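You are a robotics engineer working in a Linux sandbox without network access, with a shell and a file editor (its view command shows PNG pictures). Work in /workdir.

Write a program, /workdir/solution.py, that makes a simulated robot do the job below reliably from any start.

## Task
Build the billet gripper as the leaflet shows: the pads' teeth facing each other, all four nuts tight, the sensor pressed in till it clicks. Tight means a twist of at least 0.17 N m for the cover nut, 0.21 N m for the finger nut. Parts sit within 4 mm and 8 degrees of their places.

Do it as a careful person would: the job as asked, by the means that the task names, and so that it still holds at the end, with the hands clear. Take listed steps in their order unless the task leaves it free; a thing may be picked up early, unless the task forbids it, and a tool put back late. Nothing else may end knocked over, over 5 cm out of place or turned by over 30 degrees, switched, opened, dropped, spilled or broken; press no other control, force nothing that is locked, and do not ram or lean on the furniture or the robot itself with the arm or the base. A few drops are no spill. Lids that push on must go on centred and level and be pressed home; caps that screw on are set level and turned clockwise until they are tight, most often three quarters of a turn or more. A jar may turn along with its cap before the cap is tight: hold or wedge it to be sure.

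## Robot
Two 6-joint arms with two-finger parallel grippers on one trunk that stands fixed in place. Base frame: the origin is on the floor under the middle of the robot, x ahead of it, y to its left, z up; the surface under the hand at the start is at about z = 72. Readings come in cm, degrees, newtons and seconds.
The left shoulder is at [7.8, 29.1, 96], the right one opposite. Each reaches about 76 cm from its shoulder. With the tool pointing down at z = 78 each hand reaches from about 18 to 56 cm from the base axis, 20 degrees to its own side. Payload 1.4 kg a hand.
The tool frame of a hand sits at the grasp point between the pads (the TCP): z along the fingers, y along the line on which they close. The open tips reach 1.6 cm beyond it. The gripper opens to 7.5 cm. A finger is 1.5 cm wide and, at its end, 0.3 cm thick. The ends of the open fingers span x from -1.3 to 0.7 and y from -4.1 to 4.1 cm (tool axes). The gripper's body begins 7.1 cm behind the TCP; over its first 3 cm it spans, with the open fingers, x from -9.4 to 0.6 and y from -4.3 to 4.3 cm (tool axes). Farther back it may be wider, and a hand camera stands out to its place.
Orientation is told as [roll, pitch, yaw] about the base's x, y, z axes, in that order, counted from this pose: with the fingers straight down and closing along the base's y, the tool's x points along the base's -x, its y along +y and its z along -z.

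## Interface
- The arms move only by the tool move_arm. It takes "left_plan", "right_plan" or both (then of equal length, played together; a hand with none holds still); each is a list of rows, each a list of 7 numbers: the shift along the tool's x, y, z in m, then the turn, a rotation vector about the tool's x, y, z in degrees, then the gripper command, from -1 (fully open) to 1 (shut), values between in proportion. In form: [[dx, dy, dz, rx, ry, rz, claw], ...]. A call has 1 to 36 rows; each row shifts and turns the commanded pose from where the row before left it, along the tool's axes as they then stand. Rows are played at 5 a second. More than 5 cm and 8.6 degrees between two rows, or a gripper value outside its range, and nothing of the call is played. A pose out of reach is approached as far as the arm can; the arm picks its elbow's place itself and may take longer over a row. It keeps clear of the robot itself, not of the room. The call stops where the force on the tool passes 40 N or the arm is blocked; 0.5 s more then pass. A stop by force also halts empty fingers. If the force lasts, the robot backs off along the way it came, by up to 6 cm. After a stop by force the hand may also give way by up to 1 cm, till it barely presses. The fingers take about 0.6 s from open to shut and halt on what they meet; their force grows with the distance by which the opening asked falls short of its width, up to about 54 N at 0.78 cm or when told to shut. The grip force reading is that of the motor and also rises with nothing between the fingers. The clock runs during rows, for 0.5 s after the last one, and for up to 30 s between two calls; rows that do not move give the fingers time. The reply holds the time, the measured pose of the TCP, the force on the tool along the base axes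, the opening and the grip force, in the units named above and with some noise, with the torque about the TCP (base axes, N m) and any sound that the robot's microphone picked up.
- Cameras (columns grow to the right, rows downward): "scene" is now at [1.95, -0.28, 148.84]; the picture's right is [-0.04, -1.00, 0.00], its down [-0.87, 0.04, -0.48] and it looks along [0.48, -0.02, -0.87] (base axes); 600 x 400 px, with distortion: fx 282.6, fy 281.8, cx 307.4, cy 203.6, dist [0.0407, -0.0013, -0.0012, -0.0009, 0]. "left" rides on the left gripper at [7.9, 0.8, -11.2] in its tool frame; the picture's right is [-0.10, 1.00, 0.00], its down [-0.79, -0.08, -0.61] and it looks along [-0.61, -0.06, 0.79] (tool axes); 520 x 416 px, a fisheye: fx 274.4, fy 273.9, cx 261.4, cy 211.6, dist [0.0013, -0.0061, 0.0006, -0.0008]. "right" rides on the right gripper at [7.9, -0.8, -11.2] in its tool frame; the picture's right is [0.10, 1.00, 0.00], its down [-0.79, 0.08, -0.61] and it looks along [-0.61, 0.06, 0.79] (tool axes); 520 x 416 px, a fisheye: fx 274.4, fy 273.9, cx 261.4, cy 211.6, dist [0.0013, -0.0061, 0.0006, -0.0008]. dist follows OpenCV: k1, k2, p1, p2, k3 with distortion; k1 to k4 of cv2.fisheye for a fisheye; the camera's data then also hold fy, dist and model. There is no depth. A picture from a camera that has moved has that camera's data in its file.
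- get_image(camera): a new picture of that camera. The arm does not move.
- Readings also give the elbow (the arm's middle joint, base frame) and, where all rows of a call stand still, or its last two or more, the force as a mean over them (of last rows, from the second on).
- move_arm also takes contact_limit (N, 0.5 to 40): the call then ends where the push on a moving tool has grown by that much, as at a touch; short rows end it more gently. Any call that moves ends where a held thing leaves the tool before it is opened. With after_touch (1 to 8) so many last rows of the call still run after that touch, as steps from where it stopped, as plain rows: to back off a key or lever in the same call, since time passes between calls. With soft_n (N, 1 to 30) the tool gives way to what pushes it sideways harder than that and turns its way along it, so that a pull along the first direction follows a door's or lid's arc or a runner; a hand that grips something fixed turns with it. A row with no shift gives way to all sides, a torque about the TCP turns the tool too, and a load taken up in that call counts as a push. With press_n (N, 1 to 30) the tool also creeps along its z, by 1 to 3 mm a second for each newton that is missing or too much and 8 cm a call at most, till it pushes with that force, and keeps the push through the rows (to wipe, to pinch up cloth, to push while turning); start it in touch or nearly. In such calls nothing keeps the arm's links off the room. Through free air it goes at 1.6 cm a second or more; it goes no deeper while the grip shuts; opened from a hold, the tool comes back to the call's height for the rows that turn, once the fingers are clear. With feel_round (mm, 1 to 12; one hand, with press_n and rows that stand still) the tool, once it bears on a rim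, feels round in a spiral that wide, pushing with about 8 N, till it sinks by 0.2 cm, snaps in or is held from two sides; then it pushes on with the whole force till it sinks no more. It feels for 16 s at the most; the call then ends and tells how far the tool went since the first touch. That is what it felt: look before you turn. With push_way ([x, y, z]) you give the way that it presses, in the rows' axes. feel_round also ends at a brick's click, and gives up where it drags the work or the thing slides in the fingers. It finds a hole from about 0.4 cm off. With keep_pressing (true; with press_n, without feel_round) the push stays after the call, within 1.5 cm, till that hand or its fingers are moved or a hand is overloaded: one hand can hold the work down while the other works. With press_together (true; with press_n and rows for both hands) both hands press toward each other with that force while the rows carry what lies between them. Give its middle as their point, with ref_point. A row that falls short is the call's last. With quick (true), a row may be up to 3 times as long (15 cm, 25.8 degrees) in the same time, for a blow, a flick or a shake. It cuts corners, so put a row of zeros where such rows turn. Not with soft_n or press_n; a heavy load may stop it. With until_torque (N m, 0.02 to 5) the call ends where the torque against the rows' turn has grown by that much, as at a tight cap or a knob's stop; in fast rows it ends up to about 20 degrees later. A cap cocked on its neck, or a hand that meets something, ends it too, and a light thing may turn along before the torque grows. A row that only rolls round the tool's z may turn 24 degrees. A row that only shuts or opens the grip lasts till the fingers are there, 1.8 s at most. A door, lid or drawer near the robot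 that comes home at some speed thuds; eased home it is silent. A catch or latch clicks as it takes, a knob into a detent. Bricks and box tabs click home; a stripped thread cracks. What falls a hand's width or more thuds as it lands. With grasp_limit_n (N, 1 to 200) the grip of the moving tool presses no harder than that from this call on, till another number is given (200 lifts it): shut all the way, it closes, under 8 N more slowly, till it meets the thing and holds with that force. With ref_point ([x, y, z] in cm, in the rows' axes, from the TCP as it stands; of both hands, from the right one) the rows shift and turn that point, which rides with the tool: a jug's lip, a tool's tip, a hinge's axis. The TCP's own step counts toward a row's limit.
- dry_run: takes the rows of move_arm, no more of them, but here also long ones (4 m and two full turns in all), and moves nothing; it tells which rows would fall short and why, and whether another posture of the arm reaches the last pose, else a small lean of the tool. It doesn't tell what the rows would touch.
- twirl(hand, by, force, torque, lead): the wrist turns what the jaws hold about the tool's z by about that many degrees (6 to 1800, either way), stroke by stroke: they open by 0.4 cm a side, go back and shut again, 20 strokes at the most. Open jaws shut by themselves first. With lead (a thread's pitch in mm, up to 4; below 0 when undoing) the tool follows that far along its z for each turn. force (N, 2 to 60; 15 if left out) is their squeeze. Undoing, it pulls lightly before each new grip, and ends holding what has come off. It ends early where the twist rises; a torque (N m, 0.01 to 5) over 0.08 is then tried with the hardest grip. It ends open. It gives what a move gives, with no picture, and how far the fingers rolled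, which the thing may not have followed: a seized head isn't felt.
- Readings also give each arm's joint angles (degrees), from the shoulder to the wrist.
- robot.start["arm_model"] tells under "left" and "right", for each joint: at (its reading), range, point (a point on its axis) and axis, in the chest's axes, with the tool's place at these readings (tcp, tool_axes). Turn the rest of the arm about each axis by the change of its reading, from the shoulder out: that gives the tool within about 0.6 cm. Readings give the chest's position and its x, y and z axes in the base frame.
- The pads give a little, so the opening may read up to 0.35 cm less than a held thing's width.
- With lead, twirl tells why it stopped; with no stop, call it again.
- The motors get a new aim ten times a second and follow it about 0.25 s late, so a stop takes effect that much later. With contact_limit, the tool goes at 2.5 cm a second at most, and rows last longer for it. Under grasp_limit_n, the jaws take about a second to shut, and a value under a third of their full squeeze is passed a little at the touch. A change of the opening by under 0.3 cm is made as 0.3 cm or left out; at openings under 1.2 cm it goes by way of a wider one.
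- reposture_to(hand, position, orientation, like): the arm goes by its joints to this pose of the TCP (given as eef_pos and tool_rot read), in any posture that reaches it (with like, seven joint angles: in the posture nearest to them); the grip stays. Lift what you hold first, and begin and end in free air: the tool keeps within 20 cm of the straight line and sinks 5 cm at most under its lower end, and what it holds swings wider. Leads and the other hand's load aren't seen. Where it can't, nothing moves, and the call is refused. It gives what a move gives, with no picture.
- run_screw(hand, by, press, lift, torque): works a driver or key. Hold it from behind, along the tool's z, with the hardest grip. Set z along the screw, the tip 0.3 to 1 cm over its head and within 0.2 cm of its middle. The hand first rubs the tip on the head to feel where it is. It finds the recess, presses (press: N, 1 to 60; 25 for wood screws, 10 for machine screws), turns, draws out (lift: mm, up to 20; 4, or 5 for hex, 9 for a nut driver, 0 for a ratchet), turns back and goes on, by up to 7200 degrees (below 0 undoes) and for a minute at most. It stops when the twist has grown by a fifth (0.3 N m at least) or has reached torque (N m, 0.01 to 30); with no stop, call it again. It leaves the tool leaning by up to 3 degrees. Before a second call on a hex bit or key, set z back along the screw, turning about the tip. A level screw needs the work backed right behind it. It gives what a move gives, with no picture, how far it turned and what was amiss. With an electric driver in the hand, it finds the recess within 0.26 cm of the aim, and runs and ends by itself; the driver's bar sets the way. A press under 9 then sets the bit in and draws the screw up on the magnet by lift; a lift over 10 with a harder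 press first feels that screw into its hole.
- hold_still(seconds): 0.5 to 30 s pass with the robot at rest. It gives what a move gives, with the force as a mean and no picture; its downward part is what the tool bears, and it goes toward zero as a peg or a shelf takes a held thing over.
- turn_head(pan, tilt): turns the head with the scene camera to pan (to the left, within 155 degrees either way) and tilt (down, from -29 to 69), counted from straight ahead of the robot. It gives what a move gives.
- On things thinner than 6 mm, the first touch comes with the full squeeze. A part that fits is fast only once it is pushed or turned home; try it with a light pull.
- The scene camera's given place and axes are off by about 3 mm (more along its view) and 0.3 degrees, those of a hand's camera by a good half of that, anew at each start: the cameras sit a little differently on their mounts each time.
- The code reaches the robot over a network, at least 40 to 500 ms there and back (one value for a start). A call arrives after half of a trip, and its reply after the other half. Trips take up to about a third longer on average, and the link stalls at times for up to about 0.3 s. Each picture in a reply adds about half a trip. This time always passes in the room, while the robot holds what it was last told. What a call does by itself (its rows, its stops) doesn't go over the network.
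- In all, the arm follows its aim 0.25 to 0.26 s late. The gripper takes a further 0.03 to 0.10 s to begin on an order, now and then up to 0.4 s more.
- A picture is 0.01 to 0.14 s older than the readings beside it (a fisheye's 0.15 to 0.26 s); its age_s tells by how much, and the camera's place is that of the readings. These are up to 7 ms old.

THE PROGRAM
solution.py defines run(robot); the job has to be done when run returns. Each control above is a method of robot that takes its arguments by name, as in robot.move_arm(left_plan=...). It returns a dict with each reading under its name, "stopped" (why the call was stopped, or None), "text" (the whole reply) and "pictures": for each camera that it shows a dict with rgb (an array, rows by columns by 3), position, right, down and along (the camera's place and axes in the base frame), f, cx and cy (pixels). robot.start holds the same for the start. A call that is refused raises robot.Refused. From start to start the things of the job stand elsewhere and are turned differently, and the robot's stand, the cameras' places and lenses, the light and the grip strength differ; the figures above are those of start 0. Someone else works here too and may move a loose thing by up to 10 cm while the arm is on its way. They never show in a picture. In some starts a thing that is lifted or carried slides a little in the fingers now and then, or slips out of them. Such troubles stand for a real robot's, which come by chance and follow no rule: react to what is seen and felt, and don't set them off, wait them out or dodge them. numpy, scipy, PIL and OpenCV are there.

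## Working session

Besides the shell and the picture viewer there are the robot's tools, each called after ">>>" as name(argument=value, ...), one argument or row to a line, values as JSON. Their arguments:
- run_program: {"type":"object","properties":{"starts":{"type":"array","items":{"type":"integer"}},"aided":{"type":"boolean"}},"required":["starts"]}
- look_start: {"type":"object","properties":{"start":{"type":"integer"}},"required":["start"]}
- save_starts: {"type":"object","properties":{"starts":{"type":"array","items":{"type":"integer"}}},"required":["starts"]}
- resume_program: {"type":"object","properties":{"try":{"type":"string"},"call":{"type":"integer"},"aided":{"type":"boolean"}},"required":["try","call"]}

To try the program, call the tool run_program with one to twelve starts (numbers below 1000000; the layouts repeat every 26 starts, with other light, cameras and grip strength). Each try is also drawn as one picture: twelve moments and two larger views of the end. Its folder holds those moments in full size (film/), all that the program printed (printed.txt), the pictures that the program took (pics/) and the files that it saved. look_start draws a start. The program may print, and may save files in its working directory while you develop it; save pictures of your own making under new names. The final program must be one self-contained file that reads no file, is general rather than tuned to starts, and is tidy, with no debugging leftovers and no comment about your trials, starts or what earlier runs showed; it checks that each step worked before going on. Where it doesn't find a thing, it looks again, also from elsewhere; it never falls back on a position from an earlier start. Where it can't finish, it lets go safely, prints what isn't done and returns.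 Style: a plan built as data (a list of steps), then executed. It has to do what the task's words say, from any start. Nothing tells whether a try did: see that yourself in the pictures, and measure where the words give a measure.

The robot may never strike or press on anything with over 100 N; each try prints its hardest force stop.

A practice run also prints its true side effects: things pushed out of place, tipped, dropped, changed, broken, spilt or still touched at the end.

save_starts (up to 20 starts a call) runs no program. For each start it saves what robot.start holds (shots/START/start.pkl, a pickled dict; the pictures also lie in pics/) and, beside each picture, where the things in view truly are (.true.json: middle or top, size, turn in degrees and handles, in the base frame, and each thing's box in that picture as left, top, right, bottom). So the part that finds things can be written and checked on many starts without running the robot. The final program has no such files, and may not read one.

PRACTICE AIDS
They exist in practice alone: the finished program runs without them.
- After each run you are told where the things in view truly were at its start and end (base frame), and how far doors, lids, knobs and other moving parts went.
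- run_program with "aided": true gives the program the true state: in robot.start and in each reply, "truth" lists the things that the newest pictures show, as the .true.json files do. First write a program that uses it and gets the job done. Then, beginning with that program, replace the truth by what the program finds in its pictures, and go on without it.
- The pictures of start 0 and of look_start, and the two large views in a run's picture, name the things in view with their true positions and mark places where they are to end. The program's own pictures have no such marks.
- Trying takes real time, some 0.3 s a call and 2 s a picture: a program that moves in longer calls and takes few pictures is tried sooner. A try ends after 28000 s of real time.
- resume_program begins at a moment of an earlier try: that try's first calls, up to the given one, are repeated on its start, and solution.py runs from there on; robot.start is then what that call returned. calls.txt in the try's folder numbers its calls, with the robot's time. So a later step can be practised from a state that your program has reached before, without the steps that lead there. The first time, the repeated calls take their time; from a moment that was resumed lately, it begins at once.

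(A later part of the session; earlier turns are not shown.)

```bash
cd /workdir; wc src/*; cat src/1_*.py src/2_*.py
```

```text
   183   1021   6617 src/1_geo.py
   293   1790  13123 src/2_shapes.py
   301   2131  17317 src/3_pictures.py
   387   2439  19990 src/4_state.py
   158   1250   9203 src/5_plan.py
   325   2044  18197 src/6_look.py
   505   2843  26405 src/7_fit.py
   223   1265  11445 src/8_nuts.py
    51    286   2557 src/9_steps.py
  2426  15069 124854 total
"""Builds the billet gripper as the leaflet shows.

The head camera finds the housing and the loose parts, the hand cameras measure them closely, and a
Kalman filter learns the errors of the arms from those pictures. Lengths are in cm, joint angles in
degrees, poses are 4x4 matrices in the base frame.
"""
import time
from collections import namedtuple
from itertools import product

import cv2
import numpy as np
from scipy.spatial import ConvexHull
from scipy.spatial.transform import Rotation

TABLE = 72.0
UP = np.array([0.0, 0.0, 1.0])
RAD = np.pi / 180


def trace(*what):
    pass


class Trouble(Exception):
    """A step did not work out."""


# ---------------------------------------------------------------- rigid motions

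def pose(place=(0, 0, 0), axes=np.eye(3)):
    T = np.eye(4)
    T[:3, :3], T[:3, 3] = axes, place
    return T


def shift(x=0.0, y=0.0, z=0.0):
    return pose((x, y, z))


def twist(v):
    """The pose that shifts by v[:3] and turns by the rotation vector v[3:]."""
    return pose(v[:3], cv2.Rodrigues(np.array(v[3:], float))[0])


def untwist(T):
    return np.r_[T[:3, 3], Rotation.from_matrix(T[:3, :3]).as_rotvec()]


def turn(axis, degrees):
    c, s = np.cos(degrees * RAD), np.sin(degrees * RAD)
    i, j = {'x': (1, 2), 'y': (2, 0), 'z': (0, 1)}[axis]
    T = np.zeros((*np.shape(c), 4, 4)) + np.eye(4)
    T[..., i, i], T[..., i, j], T[..., j, i], T[..., j, j] = c, -s, s, c
    return T


def inverse(T):
    return pose(-T[:3, :3].T @ T[:3, 3], T[:3, :3].T)


def apply(T, points):
    return np.asarray(points, float) @ T[:3, :3].T + T[:3, 3]


def adjoint(T):
    A = np.zeros((6, 6))
    A[:3, :3] = A[3:, 3:] = T[:3, :3]
    A[:3, 3:] = np.cross(T[:3, 3], T[:3, :3].T).T
    return A


def gap(A, B):
    """Distance and angle in degrees between two poses."""
    v = untwist(inverse(A) @ B)
    return np.linalg.norm(v[:3]), np.linalg.norm(v[3:]) / RAD


def spread(*sigmas):
    """Covariance of a pose from three lengths and three angles in degrees."""
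    return np.diag((np.array(sigmas, float) * [1, 1, 1, RAD, RAD, RAD]) ** 2)


def ramp(x, low, high):
    return np.clip((x - low) / (high - low), 0, 1)


# ---------------------------------------------------------------- kinematics

SIDES = {'left': 1.0, 'right': -1.0}
DOWN = turn('y', 180)
LOWEST = np.array([-148.0, -88, 17, -88, 2, -118])
HIGHEST = np.array([173.0, 118, 175, 88, 178, 118])
UPPER, FORE, CROOK, WRIST = 26.4, np.hypot(24.5, 6.0), np.arctan2(6.0, 24.5), 7.404
TOOL = np.array([4.4, 0.0, 16.635])
STIFFNESS = np.array([80.0, 80, 80, 10, 10, 10]) * RAD
FRICTION = np.array([0.26, 0.11, 0.46, 0.4, 0.38, 0.38])
GEAR_LOSS = np.array([0, 0.1, 0, 0, 0, 0])


def shoulder(side):
    return np.array([6.01, 30 * side, 96.01])


def frames(side, q):
    """The frame after each joint, for one or many sets of joint angles."""
    q = np.moveaxis(q, -1, 0)
    base = pose(shoulder(side)) @ turn('z', -side * q[0])
    upper = base @ shift(2) @ turn('y', q[1])
    fore = upper @ shift(z=UPPER) @ turn('y', q[2])
    link = fore @ shift(-6, 0, 24.5) @ turn('y', q[3] - 180)
    wrist = link @ shift(z=-WRIST) @ turn('x', side * (q[4] - 90))
    return base, upper, fore, link, wrist, wrist @ turn('z', side * q[5])


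def forward(side, q):
    return frames(side, q)[-1] @ DOWN @ pose(TOOL)


def chain(side, q):
    """The tool's pose, and a point on and the direction of each joint's axis."""
    all_frames = np.array(frames(side, q))
    signs = np.array([-side, 1, 1, 1, side, side])[:, None]
    return all_frames[-1] @ DOWN @ pose(TOOL), all_frames[:, :3, 3], signs * all_frames[range(6), :3, [2, 1, 1, 1, 0, 2]]


def jacobian(side, q, point):
    """Shift of a point of the tool, and the tool's turn, for one degree of each joint."""
    tool, points, axes = chain(side, q)
    return np.vstack([np.cross(axes, apply(tool, point) - points).T, axes.T]) * RAD


def joints(side, T):
    """Joint angles for one or many tool poses; NaN where the arm is too short."""
    R = T[..., :3, :3]
    x, y, z = np.moveaxis(T[..., :3, 3] - R @ TOOL - shoulder(side), -1, 0)
    pan = np.arctan2(y, x)
    c, s = np.cos(pan)[..., None], np.sin(pan)[..., None]
    out, across = c * R[..., 0, :] + s * R[..., 1, :], c * R[..., 1, :] - s * R[..., 0, :]
    pitch = np.arctan2(-out[..., 2], -R[..., 2, 2])
    r, z = np.hypot(x, y) - 2 + WRIST * np.sin(pitch), z + WRIST * np.cos(pitch)
    k = (r * r + z * z - UPPER ** 2 - FORE ** 2) / (2 * UPPER * FORE)
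    bend = np.arccos(np.where(np.abs(k) <= 1, k, np.nan))
    lift = np.arctan2(r, z) - np.arctan2(FORE * np.sin(bend), UPPER + FORE * np.cos(bend))
    lean, roll = np.arcsin(np.clip(across[..., 2], -1, 1)), np.arctan2(-across[..., 0], across[..., 1])
    return np.stack([-side * pan, lift, bend + CROOK, pitch + np.pi - lift - bend - CROOK,
                     np.pi / 2 + side * lean, side * roll], -1) / RAD


def room(q):
    """Degrees left to the nearest joint limit; negative when out of reach."""
    return np.nan_to_num(np.minimum(q - LOWEST, HIGHEST - q).min(-1), nan=-90.0)


HULL = np.array([(x, k * y, z) for k in (1, -1) for x, y, z in (
    (0.7, 4.1, 1.6), (-0.5, 4.1, 1.6), (-4, 4.7, -1.5), (0.7, 4.7, -2), (0.7, 6.2, -5.5), (-4, 6.2, -5.5), (-9, 6.2, -6.3),
    (0.7, 2.4, -9.5), (-9.4, 2.4, -9.5), (-4.4, 3.6, -15), (-8, 0, -15), (-0.8, 0, -15), (4, 1, -11.5),
    (8.8, 1.5, -10.3), (10, 1.5, -12.1), (8.4, 1.5, -13.6))])


def from_body(tools):
    """The distance of a hand from the robot's shelf and shoulders, for one or many tool poses."""
    x, y, z = np.moveaxis(tools[..., :3, :3] @ HULL.T + tools[..., :3, 3:], -2, 0)
    shelf = np.array([x - 14.9, np.abs(y) - 42.8, np.abs(z - 82.1) - 3])
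    column = np.array([np.hypot(x - 6.2, np.abs(y) - 30) - 4.4, np.abs(z - 89.6) - 9.7])
    return np.min([np.linalg.norm(np.maximum(d, 0), axis=0) + np.minimum(d.max(0), 0) for d in (shelf, column)], (0, -1))


def gravity_load(side, q):
    """Rough torque of the arm's own weight on each joint, in N m."""
    tool, points, axes = chain(side, q)
    masses = ((1, (points[1] + points[2]) / 2, 1.3), (2, (points[2] + points[3]) / 2, 1.0),
              (3, (points[3] + points[4]) / 2, 0.45), (4, points[4], 0.4), (5, points[4] + 7 * tool[:3, 2], 0.75))
    load = np.zeros(6)
    for last, centre, mass in masses:
        load[:last + 1] += (axes * np.cross(centre - points, -UP)).sum(1)[:last + 1] * mass * 0.0981
    return load


def aim(place, heading, tilt):
    """Tool pose whose fingers lean from straight down towards the heading."""
    return pose(place) @ turn('z', heading) @ turn('y', -tilt) @ DOWN


# ---------------------------------------------------------------- shapes

Solid = namedtuple('Solid', 'corners planes colour marks')


def circle(x, y, r, z, n=12):
    a = np.arange(n) * 2 * np.pi / n
    return np.c_[x + r * np.cos(a), y + r * np.sin(a), np.full(n, z)]


def square(x0, x1, y0, y1, z):
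    return np.array([(x0, y0, z), (x1, y0, z), (x1, y1, z), (x0, y1, z)], float)


class Shape:
    """A thing as coloured convex solids, with sample points on the edges that a camera can see."""

    def __init__(self, step=0.15):
        self.step, self.solids, self.cones = step, [], []
        self.points, self.tangents, self.faces = np.zeros((0, 3)), np.zeros((0, 3)), np.zeros((0, 6))

    def add_edge(self, points, tangents, faces=np.zeros(6)):
        self.points = np.vstack([self.points, points])
        self.tangents = np.vstack([self.tangents, np.broadcast_to(tangents, points.shape)])
        self.faces = np.vstack([self.faces, np.tile(faces, (len(points), 1))])

    def line(self, a, b, faces=np.zeros(6)):
        """With the normals of its two faces, the line counts only where it is on the outline."""
        length = np.linalg.norm(b - a)
        n = max(1, round(length / self.step))
        self.add_edge(a + np.outer(np.arange(1, n + 1) / (n + 1), b - a), (b - a) / length, faces)

    def loop(self, corners, outline=0):
        for i, side in enumerate([(-1, 0), (0, -1), (1, 0), (0, 1)]):
            self.line(corners[i], corners[i - 1], [*side, 0, 0, 0, outline])

    def ring(self, x, y, r, z):
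        n = max(12, round(2 * np.pi * r / self.step))
        self.add_edge(circle(x, y, r, z, n), np.cross(UP, circle(0, 0, 1, 0, n)))

    def solid(self, colour, *corners):
        corners = np.vstack(corners)
        self.solids.append(Solid(corners, np.unique(ConvexHull(corners).equations.round(5), axis=0), colour, []))

    def box(self, colour, x0, x1, y0, y1, z0, z1):
        foot, top = square(x0, x1, y0, y1, z0), square(x0, x1, y0, y1, z1)
        self.solid(colour, foot, top)
        self.loop(foot)
        self.loop(top)
        for a, b in zip(foot, top):
            self.line(a, b)

    def rod(self, colour, r, z0, z1, x=0.0, y=0.0, taper=0.0, rims='top foot'):
        self.solid(colour, circle(x, y, r, z0), circle(x, y, r - taper, z1))
        n = max(1, round((z1 - z0) / self.step))
        self.cones.append((x, y, r, taper / (z1 - z0), z0, (np.arange(n) + 0.5) / n * (z1 - z0)))
        if 'top' in rims:
            self.ring(x, y, r - taper, z1)
        if 'foot' in rims:
            self.ring(x, y, r, z0)

    def hole(self, x, y, r, z):
        self.ring(x, y, r, z)
        self.solids[-1].marks.append((circle(x, y, r, z), None))

    def window(self, corners, colour=None):
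        self.loop(corners)
        self.solids[-1].marks.append((corners, colour))

    def corners(self):
        return np.vstack([solid.corners for solid in self.solids])

    def edges(self, eye):
        """Points and directions of the fixed edges and of the round parts' outlines."""
        points, tangents = [self.points], [self.tangents]
        for x, y, r, slope, z0, z in self.cones:
            towards = np.arctan2(eye[1] - y, eye[0] - x)
            half = np.arccos(np.clip((r - slope * (eye[2] - z0)) / np.hypot(eye[0] - x, eye[1] - y), -1, 1))
            for a in (towards - half, towards + half):
                c, s = np.cos(a), np.sin(a)
                points.append(np.c_[x + (r - slope * z) * c, y + (r - slope * z) * s, z0 + z])
                tangents.append(np.tile(np.array([-slope * c, -slope * s, 1]) / np.hypot(1, slope), (len(z), 1)))
        return np.vstack(points), np.vstack(tangents)

    def holds(self, points):
        """Which points lie inside a solid, and not in one of its holes."""
        inside = np.zeros(len(points), bool)
        for solid in self.solids:
            within = (points @ solid.planes[:, :3].T + solid.planes[:, 3] < 0).all(1)
            for corners, _ in solid.marks:
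                within &= ((points < corners.min(0)) | (points > corners.max(0)))[:, :2].any(1)
            inside |= within
        return inside

    def hides(self, points, eye, grow=-0.015):
        """Which points the solids cover, seen from the eye."""
        hidden = np.zeros(len(points), bool)
        for solid in self.solids:
            normals = solid.planes[:, :3].T
            rate = (eye - points) @ normals
            t = (grow - solid.planes[:, 3] - points @ normals) / np.where(np.abs(rate) < 1e-9, 1e-9, rate)
            hidden |= np.where(rate < 0, t, 0).max(1) < np.where(rate >= 0, t, 1).min(1)
        return hidden


def housing_shape():
    """x points to the back, y to the left; the label and the sensor's bracket are at the front."""
    s = Shape(0.3)
    foot, top = square(-5.5, 5.5, -12, 12, 0), square(-5.5, 5.5, -12, 12, 0.58)
    s.solid('teal', foot, top)
    s.loop(foot, -1)
    s.loop(top, 1)
    s.solid('metal', circle(0, 0, 4.1, 0.58), circle(0, 0, 4.1, 1.92))
    s.box('metal', -2.81, 2.81, -10, 10, 1.92, 6.46)
    s.window(square(-1.3, 1.3, -6.55, 6.55, 6.46), 'dark')
    s.loop(np.array([(-2.83, 2.99, 2.72), (-2.83, 9.05, 2.72), (-2.83, 9.05, 4.45), (-2.83, 2.99, 4.45)]))
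    s.box('metal', -5.19, -2.81, -9.41, -7.02, 3.92, 5.84)
    s.hole(-4.09, -8.22, 0.63, 5.84)
    for y in (8.62, -8.62):
        s.rod('metal', 0.25, 6.46, 8.55, y=y, rims='top')
    return s


def block_shape():
    s = Shape(0.2)
    s.box('white', -1.8, 1.8, -2.2, 2.2, 0, 2.15)
    s.hole(0, 0, 0.66, 2.15)
    return s


def piston_shape():
    s = Shape()
    s.rod('yellow', 1.25, 0, 1.5)
    s.rod('yellow', 1.25, 1.5, 3.5, taper=0.675, rims='')
    s.rod('yellow', 0.575, 3.5, 6.62, rims='')
    s.rod('yellow', 0.575, 6.62, 6.8, taper=0.1, rims='top')
    return s


def slider_shape():
    s = Shape()
    s.box('grey', -2.45, 2.45, -1.25, 1.25, 0, 1.85)
    s.box('grey', -1.37, 1.37, -1.05, 1.05, 1.85, 3.05)
    s.box('grey', -0.77, 0.77, -0.77, 0.77, 3.05, 4.35)
    s.rod('grey', 0.36, 4.35, 5.6, rims='top')
    return s


def cover_shape():
    s = Shape(0.25)
    s.box('grey', -10, 10, -2.8, 2.8, 0, 1)
    s.hole(0, 0, 0.69, 1)
    for side in (1, -1):
        s.hole(side * 8.61, 0, 0.36, 1)
        s.window(square(side * 3.95 - 1.66, side * 3.95 + 1.66, -1.19, 1.19, 1))
    return s


def finger_shape():
    s = Shape(0.2)
    s.box('blue', -1.39, 1.39, 2.41, 5.55, 0, 1.5)
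    s.window(square(-0.86, 0.86, 3.1, 4.82, 1.5))
    s.box('blue', -1.08, 1.08, -1.72, 2.41, 0, 1.45)
    s.box('blue', -1.08, 1.08, -5.55, -1.72, 0, 0.55)
    for y in (-2.74, -4.65):
        s.rod('grey', 0.23, 0.55, 1.7, y=y, rims='top')
    return s


def pad_shape():
    """The teeth face along x."""
    s = Shape()
    s.box('orange', -1.5, 1.18, -1.7, 1.7, 0, 1.6)
    for y in (0.955, -0.955):
        s.hole(-0.41, y, 0.28, 1.6)
    s.solid('dark', square(1.18, 1.5, -1.7, 1.7, 0), square(1.18, 1.5, -1.7, 1.7, 1.55))
    return s


def nut_shape(colour, r, height, bore):
    s = Shape()
    s.rod(colour, r, 0.38, height)
    s.hole(0, 0, bore, height)
    s.rod(colour, 0.735 * r, 0, 0.38, rims='foot')
    return s


def sensor_shape():
    """z runs from the end that goes into the bracket to the metal tip."""
    s = Shape(0.12)
    s.rod('green', 0.58, 0.05, 1.78)
    s.rod('grey', 0.83, 1.78, 2.15)
    s.rod('green', 0.69, 2.15, 4.32)
    s.rod('grey', 0.45, 4.32, 5.05)
    return s


FINGER_OUTLINE = np.array([(0.7, -6.3, 2.45), (0.7, -5.5, 2.45), (0.7, -3, 1.3), (0.7, -1, 0.7), (0.7, 1.1, 0.35),
                           (0.45, 1.6, 0.3), (-0.5, 1.6, 0.3), (-1.3, 0.9, 0.35), (-3.4, -1, 0.7),
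                           (-5.6, -3, 1.3), (-8.4, -5.5, 2.45), (-9, -6.3, 2.45)])


def gripper_shape(opening):
    s = Shape()
    for side in (1, -1):
        for outline in (FINGER_OUTLINE[2:-2], FINGER_OUTLINE[[0, 1, 2, -3, -2, -1]]):
            s.solid('dark', [(x, side * (opening / 2 + k * thick), z) for x, z, thick in outline for k in (0, 1)])
    s.solid('dark', square(-9.4, 0.7, -5.2, 5.2, -20), square(-9.4, 0.7, -5.2, 5.2, -6.3))
    return s


def fingertips_shape():
    """The outline of the wide open fingers as the hand's own camera sees it."""
    s = Shape(0.08)
    outline = np.array([(-5.6, 4.19, -3), (-3.4, 3.96, -1), (-1.3, 3.79, 0.9), (-0.45, 3.78, 1.6), (0.49, 3.78, 1.6),
                        (0.53, 4.03, 1.6), (0.7, 4.055, 1), (0.7, 4.37, -1), (0.7, 5.14, -3)])
    for line in (outline, outline * [1, -1, 1]):
        for a, b in zip(line, line[1:]):
            s.line(a, b)
    return s


def resting(shape, attitude):
    """The pose, over the origin, in which a shape with this attitude lies on z = 0."""
    corners = apply(attitude, shape.corners())
    return pose(np.r_[-(corners.min(0) + corners.max(0))[:2] / 2, -corners[:, 2].min()]) @ attitude


# A grip closes through a point of the thing, along its y turned by `across`, or along its z if `endwise`. A skewed grip lets
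# the thing swing round as the jaws shut. `short` is how far over its seat it has to be let go; None: not for seating.
Grip = namedtuple('Grip', 'point across width cost skew short endwise', defaults=(0, 0, 0, False))
ROUND = tuple(range(0, 360, 15))


def edge_grips(x, y, z, across, width, cost=4):
    """Grips to either side of the middle, for a thing at the limit of the reach."""
    return [Grip((side * x, side * y, z), across, width, cost, short=None) for side in (1, -1)]


class Kind:
    """A sort of thing: how it looks, the turns that leave it the same, how it can lie and be held."""

    def __init__(self, name, shape, count=1, spins=(0,), weight=0.0, attitudes=(np.eye(4),), grips=(), nose=(0, 0, 0), lean=0.2):
        self.name, self.shape, self.count, self.spins, self.grips = name, shape, count, spins, grips
        self.colour, self.nose, self.weight, self.lean = shape.solids[0].colour, nose, weight, lean
        self.rests = [resting(shape, attitude) for attitude in attitudes]
        corners = shape.corners()
        self.middle = (corners.min(0) + corners.max(0)) / 2
        self.size = np.ptp(corners, axis=0)

    def attitude(self, T):
        """The number of the rest that is nearest to this pose."""
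        return int(np.argmax([max(rest[2, :3] @ (T @ turn('z', spin))[2, :3] for spin in self.spins) for rest in self.rests]))

    def way_up(self, T):
        """The rests through which the thing can be rolled from this pose to the usual one."""
        k = self.attitude(T)
        return [rest for rest in self.rests[:k + 1] if abs(np.cross(rest[2, :3], self.rests[k][2, :3])[2]) < 0.1]

    def period(self, rest):
        """The turn about the vertical after which the thing looks the same again; 0 if it always does."""
        if abs(rest[2, 2]) < 0.99:
            return 360
        return 0 if self.spins == ROUND else 360 // len(self.spins)


FINGERTIPS = fingertips_shape()
HOUSING = Kind('housing', housing_shape())
BLOCK = Kind('block', block_shape(), spins=(0, 180))
PISTON = Kind('piston', piston_shape(), 1, ROUND, 1.4, [np.eye(4), turn('y', 97.7)], [Grip((0, 0, 5.4), 0, 1.1)])
SLIDER = Kind('slider', slider_shape(), 2, (0, 180), 2.5, [np.eye(4), turn('x', 90), turn('y', 90), turn('y', 119)], [
    Grip((0, 0, 3.05), 0, 2.1), Grip((0, 0, 3.05), 90, 2.74),
    *(Grip((0, 0, 5.2), across, 0.72, 2, short=None) for across in range(0, 180, 15))])
COVER = Kind('cover', cover_shape(), 1, (0, 180), 2.6, grips=[
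    *(Grip((x, 0, 0.9), 0, 5.6, abs(x) / 2) for x in (0, -2, 2, -4, 4)), Grip((0, 0, 1.2), 90, 4.58, 6, short=0.8),
    *edge_grips(6, 0, 1.05, 0, 5.6, 7), *edge_grips(7.5, 0, 1.05, 0, 5.6, 12), *edge_grips(7.8, 0, 1.2, 90, 4.39, 9)])
COVER_NUT = Kind('cover nut', nut_shape('dark', 1.165, 1.4, 0.33), 2, ROUND, 0.2, grips=[
    Grip((0, 0, 1.05), 0, 2.4), *edge_grips(0.6, 0, 1.25, 0, 2.4)])
FINGER = Kind('finger', finger_shape(), 2, weight=0.6, nose=(0, 3.96, 0), lean=5, grips=[
    Grip((0, 3.96, 0.95), 90, 2.78), Grip((0, 0.2, 0.95), 90, 2.16, short=None),
    *(Grip((0, 0.2, 0.95), 90, 2.16, 2 + abs(skew) / 20, skew, None) for skew in (-40, -20, 20, 40)),
    *(Grip((0, -2.74, 1.45), across, 0.46, 6, short=None) for across in (-30, 0, 30))])
FINGER_NUT = Kind('finger nut', nut_shape('yellow', 1.567, 1.5, 0.42), 2, ROUND, 0.3, grips=[
    Grip((0, 0, 1.05), 0, 3.2), *edge_grips(0.7, 0, 1.3, 0, 3.2)])
PAD = Kind('pad', pad_shape(), 2, weight=0.3, nose=(-0.41, 0, 0), grips=[
    Grip((0, 0, 1.0), 90, 3.0), Grip((-0.2, 0, 1.0), 0, 3.4, 0.3), *edge_grips(0, 1.4, 1.4, 90, 3.0), *edge_grips(1.2, 0, 1.4, 0, 3.4),
    *(Grip((0, 0, 1.0), side * across, 4.45, 3 + abs(across - 41) / 10, short=None) for across in (31, 41, 51) for side in (1, -1))])
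SENSOR = Kind('sensor', sensor_shape(), 1, ROUND, 0.15, attitudes=[turn('y', 94)], lean=3, grips=[
    Grip((0, 0, 3.3), 0, 1.42), *(Grip((0, 0, 3.3), 0, 1.42, 2 + abs(skew) / 20, skew, None) for skew in (-45, -25, 25, 45)),
    *(Grip((-0.35, y, 2.55), 0, 5.0, 5 + abs(skew) / 10, skew, None, True) for y in (0.4, -0.4) for skew in (-24, -12, 0, 12, 24))])
PARTS = (PISTON, SLIDER, COVER, COVER_NUT, FINGER, FINGER_NUT, PAD, SENSOR)
```

```bash
cd /workdir; cat src/3_*.py
```

```text
# ---------------------------------------------------------------- pictures

class Picture:
    """One camera picture. Poses that its methods take are in the camera's frame."""

    def __init__(self, data):
        u, _, v = np.linalg.svd(np.array([data['right'], data['down'], data['along']], float).T)
        self.told = pose(data['position'], u @ v)
        self.focal = np.array([data['f'], data.get('fy', data['f'])])
        self.centre = np.array([data['cx'], data['cy']])
        self.dist, self.fisheye = np.array(data['dist'], float), data['model'] == 'fisheye'
        self.rgb = np.asarray(data['rgb'])[..., :3].astype(np.float32)
        self.light = cv2.GaussianBlur(128 * (self.rgb / 128) ** 1.8, (0, 0), 0.6)
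        self.screens = []

    def project(self, points):
        k = self.dist
        if self.fisheye:
            r = np.hypot(points[..., 0], points[..., 1])
            t = np.arctan2(r, points[..., 2])
            bent = t * np.polyval([*k[3::-1], 1], t * t)
            return self.centre + self.focal * points[..., :2] * (bent / np.maximum(r, 1e-9))[..., None]
        x, y = np.moveaxis(points[..., :2] / np.maximum(points[..., 2:], 1e-3), -1, 0)
        r = np.minimum(x * x + y * y, 9)
        radial = np.polyval([k[4], k[1], k[0], 1], r)
        return self.centre + self.focal * np.stack([x * radial + 2 * k[2] * x * y + k[3] * (r + 2 * x * x),
                                                    y * radial + 2 * k[3] * x * y + k[2] * (r + 2 * y * y)], -1)

    def shows(self, points, without=None):
        """Which points lie in the picture, with nothing known in front of them."""
        pixels = self.project(points)
        seen = ((pixels > 3) & (pixels < np.array(self.rgb.shape[1::-1]) - 4)).all(1) & (points[:, 2] > 1)
        if self.fisheye:
            seen &= np.linalg.norm(pixels - self.centre, axis=1) < 272
        for owner, shape, T, grow in self.screens:
            if owner is None or owner is not without:
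                back = inverse(T)
                seen[seen] = ~shape.hides(apply(back, points[seen]), back[:3, 3], grow)
        return seen

    @staticmethod
    def read(image, pixels):
        pixels = pixels.astype(np.float32)
        return cv2.remap(image, pixels[..., 0], pixels[..., 1], cv2.INTER_LINEAR, borderMode=cv2.BORDER_REPLICATE)

    def outline(self, shape, T, owner=None):
        """The visible edge points of a shape, their pixels, their normals and their weights."""
        eye = inverse(T)[:3, 3]
        points, tangents = shape.edges(eye)
        seen = ~shape.hides(points, eye)
        view = eye - shape.points
        seen[:len(view)] &= (view * shape.faces[:, :3]).sum(1) * (view * shape.faces[:, 3:]).sum(1) <= 0
        seen[seen] = self.shows(apply(T, points[seen]), owner)
        points, tangents = points[seen], tangents[seen]
        pixels = self.project(apply(T, points))
        along = (self.project(apply(T, points + 0.01 * tangents)) - pixels) * 100
        length = np.maximum(np.linalg.norm(along, axis=1), 1e-9)
        return points, pixels, np.c_[-along[:, 1], along[:, 0]] / length[:, None], np.minimum(length * shape.step / 3, 1)

    def crossings(self, pixels, normals, reach):
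        """Offsets and strengths of the picture's edges along each normal."""
        steps = np.arange(-reach - 0.5, reach + 0.75, 0.5)
        spots = pixels[:, None] + steps[None, :, None] * normals[:, None]
        side = np.c_[normals[:, 1], -normals[:, 0]][:, None]
        left, middle, right = (self.read(self.light, spots + k * side) for k in (-1, 0, 1))
        profile = (left + middle + right) / 3
        level = cv2.blur(profile.mean(2), (13, 1))[:, 1:-1] + 30

        def contrast(change):
            grey = change.mean(2, keepdims=True)
            return np.sqrt(grey[..., 0] ** 2 + 2 * ((change - grey) ** 2).sum(2)) / level

        g = np.maximum(contrast(profile[:, 2:] - profile[:, :-2]) - 0.35 * contrast((right - left)[:, 1:-1]), 0)
        a, b, c = g[:, :-2], g[:, 1:-1], g[:, 2:]
        offsets = steps[2:-2] + 0.25 * np.clip((a - c) / np.minimum(a - 2 * b + c, -1e-9), -1, 1)
        return offsets, np.where((b >= a) & (b > c) & (b > 0.012), b * b / (b * b + 0.04 ** 2), 0)

    def motion(self, T, points, pixels):
        """How the pixels move for each small twist of the shape."""
        return np.stack([self.project(apply(T @ twist(e * 1e-4), points)) - pixels for e in np.eye(6)], -1) * 1e4

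    def fit(self, shape, expected, doubt, start=None, owner=None, widths=(2.5, 1.5, 1, 0.7, 0.7)):
        """Draws the shape's edges onto the picture's; gives the pose, what the picture tells and how well it fits."""
        T, prior = expected if start is None else start, np.linalg.inv(doubt)
        for width in widths:
            points, pixels, normals, weights = self.outline(shape, T, owner)
            if weights.sum() < 3:
                return Fit(T, np.zeros((6, 6)), 0.0, 0.0)
            offsets, strengths = self.crossings(pixels, normals, np.ceil(2.5 * width + 1))
            J = np.einsum('nij,ni->nj', self.motion(T, points, pixels), normals)
            away, step = untwist(inverse(expected) @ T), np.zeros(6)
            for _ in range(4):
                pull = strengths * np.exp(-0.5 * ((offsets - (J @ step)[:, None]) / width) ** 2)
                total = pull.sum(1)
                target = (pull * offsets).sum(1) / np.maximum(total, 1e-9)
                support = weights * total / (total + 0.25)
                told = J.T @ (J * support[:, None]) / width ** 2
                step = np.linalg.solve(told + prior, J.T @ (support * target) / width ** 2 - prior @ away)
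            T = T @ twist(step)
        return Fit(T, told, support.sum() / weights.sum(), weights.sum())

    def slide(self, shape, T, reach, owner=None):
        """Swings the shape about the camera to where its edges match best, within so many pixels."""
        points, pixels, normals, weights = self.outline(shape, T, owner)
        if weights.sum() < 3:
            return T
        grey = self.light.mean(2, keepdims=True)
        layers = np.concatenate([grey, 1.41 * (self.light - grey)], 2)
        gx, gy = (cv2.Sobel(layers, cv2.CV_32F, *order) / (8 * (grey + 30)) for order in ((1, 0), (0, 1)))
        xx, xy, yy = (gx * gx).sum(2), (gx * gy).sum(2), (gy * gy).sum(2)
        grain = cv2.GaussianBlur(np.stack([xx - yy, 2 * xy], -1) / (xx + yy + 0.035 ** 2)[..., None], (0, 0), 1.5)
        grain = np.pad(grain, ((reach, reach), (reach, reach), (0, 0)))
        cells = np.round(pixels[:, ::-1]).astype(int)
        low, high = cells.min(0), cells.max(0) + 1
        stencil = np.zeros((*(high - low), 2), np.float32)
        nx, ny = normals.T
        np.add.at(stencil, tuple((cells - low).T), np.c_[nx * nx - ny * ny, 2 * nx * ny] * weights[:, None])
        match = cv2.matchTemplate(grain[low[0]:high[0] + 2 * reach, low[1]:high[1] + 2 * reach], stencil, cv2.TM_CCORR)
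        centre = apply(T, points.mean(0))[None]
        swing = np.linalg.pinv(self.motion(np.eye(4), centre, self.project(centre))[0, :, 3:])
        return twist(np.r_[0, 0, 0, swing @ (np.array(cv2.minMaxLoc(match)[3]) - reach)]) @ T


Fit = namedtuple('Fit', 'pose told quality amount')
Find = namedtuple('Find', 'score kind pose')

CELL = 0.25
CORNER, EXTENT = np.array([-15.0, -95.0]), np.array([480, 760])


def cells(points, size=CELL):
    return (np.asarray(points)[..., :2] - CORNER) / size


def places(low=(0, 0), high=EXTENT):
    """The points of the table's plane that a range of cells stands for."""
    i, j = np.meshgrid(np.arange(low[0], high[0]), np.arange(low[1], high[1]), indexing='ij')
    return np.stack([CORNER[0] + i * CELL, CORNER[1] + j * CELL, np.full(i.shape, TABLE)], -1)


def fill(image, spots, value):
    cv2.fillConvexPoly(image, cv2.convexHull(np.round(spots[:, ::-1] * 16).astype(np.int32)), value, shift=4)


def disc(radius):
    return cv2.getStructuringElement(cv2.MORPH_ELLIPSE, (2 * radius + 1, 2 * radius + 1))


class TopView:
    """A picture laid flat on the table's plane and sorted into colours, judged against the table's own."""

    def __init__(self, picture, camera, bare=None, centre=None, radius=None):
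        self.picture, self.camera = picture, camera
        self.low, high = np.zeros(2, int), EXTENT
        if centre is not None:
            self.low, high = (np.clip(cells(centre) + k * radius / CELL, 0, EXTENT).astype(int) for k in (-1, 1))
        self.window = np.s_[self.low[0]:high[0], self.low[1]:high[1]]
        self.places = places(self.low, high)
        points = apply(inverse(camera), self.places)
        coarse = points[::2, ::2]
        seen = picture.shows(coarse.reshape(-1, 3)).reshape(coarse.shape[:2]).repeat(2, 0).repeat(2, 1)
        self.seen = seen[:points.shape[0], :points.shape[1]].astype(np.float32)
        logs = np.log(picture.read(cv2.GaussianBlur(picture.rgb, (0, 0), 0.7), picture.project(points)) + 4)
        tone = np.stack([logs[..., 0] - logs[..., 1], logs[..., 1] - logs[..., 2], logs.mean(2)], -1)
        self.colours = self.sort(tone - self.table_tone(tone, None if bare is None else bare[self.window]))

    def table_tone(self, tone, bare):
        """The bare table's colour at each place: known from before, or the commonest warm one in the middle."""
        seen = self.seen > 0
        if bare is not None and (seen & bare).sum() > 200:
            usual = np.median(tone[seen & bare], axis=0)
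        else:
            rays = self.places - self.camera[:3, 3]
            middle = rays @ self.camera[:3, 2] > 0.9 * np.linalg.norm(rays, axis=2)
            warm = tone[seen & middle & (tone[..., 0] > -0.08) & (tone[..., 1] > 0.08) & (tone[..., 2] > 3.9)]
            warm = warm[::1 + len(warm) // 600] if len(warm) else tone[0]
            usual = warm[np.argmax((np.abs(warm[:, None] - warm) < [0.03, 0.03, 0.15]).all(2).sum(1))]
        local = usual
        for _ in range(2):
            plain = (seen & (np.abs(tone - local) < [0.06, 0.06, 0.25]).all(2)).astype(np.float32)[..., None]
            sums = cv2.blur(cv2.blur(np.concatenate([tone * plain, plain], 2), (61, 61)), (61, 61))
            local = (sums[..., :3] + 0.02 * usual) / (sums[..., 3:] + 0.02)
        return local

    def sort(self, tone):
        red, warm, light = np.moveaxis(tone, -1, 0)
        neutral = ramp(warm, -0.07, -0.13) * ramp(warm, -0.42, -0.3) * ramp(red, -0.26, -0.18)
        dull = ramp(warm, 0.3, 0.15) * ramp(warm, -0.5, -0.35) * ramp(red, -0.35, -0.2)
        colours = dict(
            table=ramp(np.abs(red), 0.12, 0.06) * ramp(np.abs(warm), 0.13, 0.07) * ramp(light, 0.35, 0.2)
            * ramp(light, -0.9, -0.6),
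            yellow=ramp(warm, 0.15, 0.35) * ramp(0.5 * warm - red, -0.04, 0.04) * ramp(red, -0.15, -0.05),
            orange=ramp(red, 0.1, 0.25) * ramp(red - 0.4 * warm, 0, 0.08),
            green=ramp(red, -0.2, -0.4) * ramp(warm, -0.1, 0.02),
            blue=ramp(warm, -0.3, -0.45),
            grey=neutral * ramp(light, -0.9, -0.65),
            metal=neutral,
            dark=dull * ramp(light, -0.4, -0.7),
            white=ramp(light, 0.15, 0.3) * dull,
            teal=ramp(red, -0.14, -0.2) * ramp(warm, -0.06, -0.12) * ramp(warm, -0.38, -0.3) * ramp(light, -0.3, -0.5))
        return {name: (layer * self.seen).astype(np.float32) for name, layer in colours.items()}

    def shadow(self, points):
        """The cells in which the camera sees these points."""
        eye = self.camera[:3, 3]
        return cells(eye + (points - eye) * ((eye[2] - TABLE) / np.maximum(eye[2] - points[:, 2:], 2))) - self.low

    def cut(self, layer, low, high):
        inner, outer = np.clip(low, 0, layer.shape), np.clip(high, 0, layer.shape)
        piece = np.zeros(high - low, np.float32)
        if (outer > inner).all():
            (a, b), (c, d) = inner - low, outer - low
            piece[a:c, b:d] = layer[inner[0]:outer[0], inner[1]:outer[1]]
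        return piece

    def match(self, kind, T, reach):
        """Shifts a thing over the table to where the colours fit it best."""
        eye = self.camera[:3, 3]
        whole = self.shadow(apply(T, kind.shape.corners()))
        low, high = np.floor(whole.min(0)).astype(int) - 5, np.ceil(whole.max(0)).astype(int) + 6
        if (high - low).max() > 200:
            return Find(-1.0, kind, T)
        names = [None] + list(self.colours)
        paint = np.zeros(high - low, np.uint8)
        for solid in sorted(kind.shape.solids, key=lambda s: -np.linalg.norm(apply(T, s.corners.mean(0)) - eye)):
            for corners, colour in [(solid.corners, solid.colour)] + (solid.marks if T[2, 2] > 0.5 else []):
                fill(paint, self.shadow(apply(T, corners)) - low, 1 + names.index(colour))
        body = (paint > 0).astype(np.uint8)
        rim = cv2.dilate(body, disc(4)) > cv2.dilate(body, disc(1))
        paint[cv2.erode(body, disc(1)) == 0] = 0

        def total(layer, mask):
            return cv2.matchTemplate(self.cut(layer, low - reach, high + reach), mask.astype(np.float32), cv2.TM_CCORR)

        inside = paint > 1
        hits = sum(total(self.colours[names[k - 1]], paint == k) for k in np.unique(paint[inside]))
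        around = 0.6 * total(self.colours[kind.colour], rim) + 0.4 * total(self.seen - self.colours['table'], rim)
        score = hits / (0.6 * total(self.seen, inside) + 0.4 * max(inside.sum(), 1)) \
            - (around + 0.3) / (total(self.seen, rim) + 1)
        near = score >= score.max() - 0.015
        near &= np.hypot(*(np.indices(score.shape).T - np.unravel_index(score.argmax(), score.shape)).T) < 3
        move = (np.argwhere(near).mean(0) - reach) * CELL * (1 - kind.size[2] / 2 / (eye[2] - TABLE))
        return Find(float(score.max()), kind, shift(*move) @ T)

    def seeds(self, kind, allowed, count):
        """Places on the table at which a patch of the thing's colour stands out."""
        width = np.sort(kind.size[:2])[0] / CELL / 3
        layer = self.colours[kind.colour]
        if kind is HOUSING:
            layer = cv2.GaussianBlur(layer, (0, 0), width)
        blob = cv2.GaussianBlur(layer, (0, 0), width) - cv2.GaussianBlur(layer, (0, 0), 3 * width)
        peaks = (blob >= cv2.dilate(blob, disc(int(2 + kind.size[:2].max())))) & (blob > (0.02 if kind is HOUSING else 0.12))
        spots = np.argwhere(peaks & allowed)
        eye = self.camera[:3, 3]
        nearer = 1 - min(kind.size[2], kind.rests[0][2, 3] + kind.size[2]) * 0.4 / (eye[2] - TABLE)
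        return [np.r_[(eye + (self.places[i, j] - eye) * nearer)[:2], TABLE]
                for i, j in spots[np.argsort(-blob[tuple(spots.T)])[:count]]]

    def locate(self, kind, seed, rest):
        """The best pose near a seed, by colour first and by edges then."""
        period, span = kind.period(rest), np.ptp(apply(rest, kind.shape.corners()), axis=0)[:2].max()
        headings = range(0, period, 10 if span > 8 else 15) if period else [0]
        if kind is HOUSING:
            headings = np.arctan2(seed[1], seed[0]) / RAD + np.arange(-80, 81, 10)
        finds = [self.match(kind, pose(seed) @ turn('z', a) @ rest, int(5 + span * 1.5)) for a in headings]
        scores = np.array([find.score for find in finds])
        peaks = np.flatnonzero((scores >= np.roll(scores, 1)) & (scores >= np.roll(scores, -1))
                               & (scores > max(0.15, scores.max() - 0.2)))
        results = []
        for k in peaks[np.argsort(-scores[peaks])][:4]:
            T = finds[k].pose
            centre = pose(apply(T, kind.middle))
            rough = max((self.match(kind, centre @ turn('z', a) @ inverse(centre) @ T, 3)
                         for a in ((0, -3, 3, -6, 6) if period else (0,))), key=lambda find: find.score)
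            level = adjoint(pose(axes=rough.pose[:3, :3].T))
            loose = 0.15 if self.picture.fisheye else 0.02
            fit = self.picture.fit(kind.shape, inverse(self.camera) @ rough.pose,
                                   level @ spread(0.4, 0.4, loose, 5 * loose, 5 * loose, 8) @ level.T,
                                   widths=(4, 2.5, 1.5, 1, 0.7) if self.picture.fisheye else (1, 0.7))
            results.append(Find((rough.score + fit.quality) / 2, kind, self.camera @ fit.pose))
        return results

    def find(self, kinds, allowed=None, handled=()):
        """The things in view, best first, no two in one place. Kinds that were handled may have fallen over."""
        allowed = self.seen > 0 if allowed is None else allowed[self.window]
        finds = [find._replace(score=find.score - 0.02 * k) for kind in kinds
                 for seed in self.seeds(kind, allowed, 4 + 3 * kind.count)
                 for k, rest in enumerate(kind.rests if kind in handled else kind.rests[:1])
                 for find in self.locate(kind, seed, rest)]
        kept, taken = [], np.zeros(self.seen.shape, np.uint8)
        for find in sorted(finds, key=lambda find: -find.score):
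            mask = np.zeros_like(taken)
            for solid in find.kind.shape.solids:
                fill(mask, self.shadow(apply(find.pose, solid.corners)), 1)
            mask &= self.colours[find.kind.colour] > 0.5
            if find.score > 0.3 and (mask & taken).sum() < 0.35 * mask.sum():
                kept.append(find)
                taken |= mask
        return kept
```

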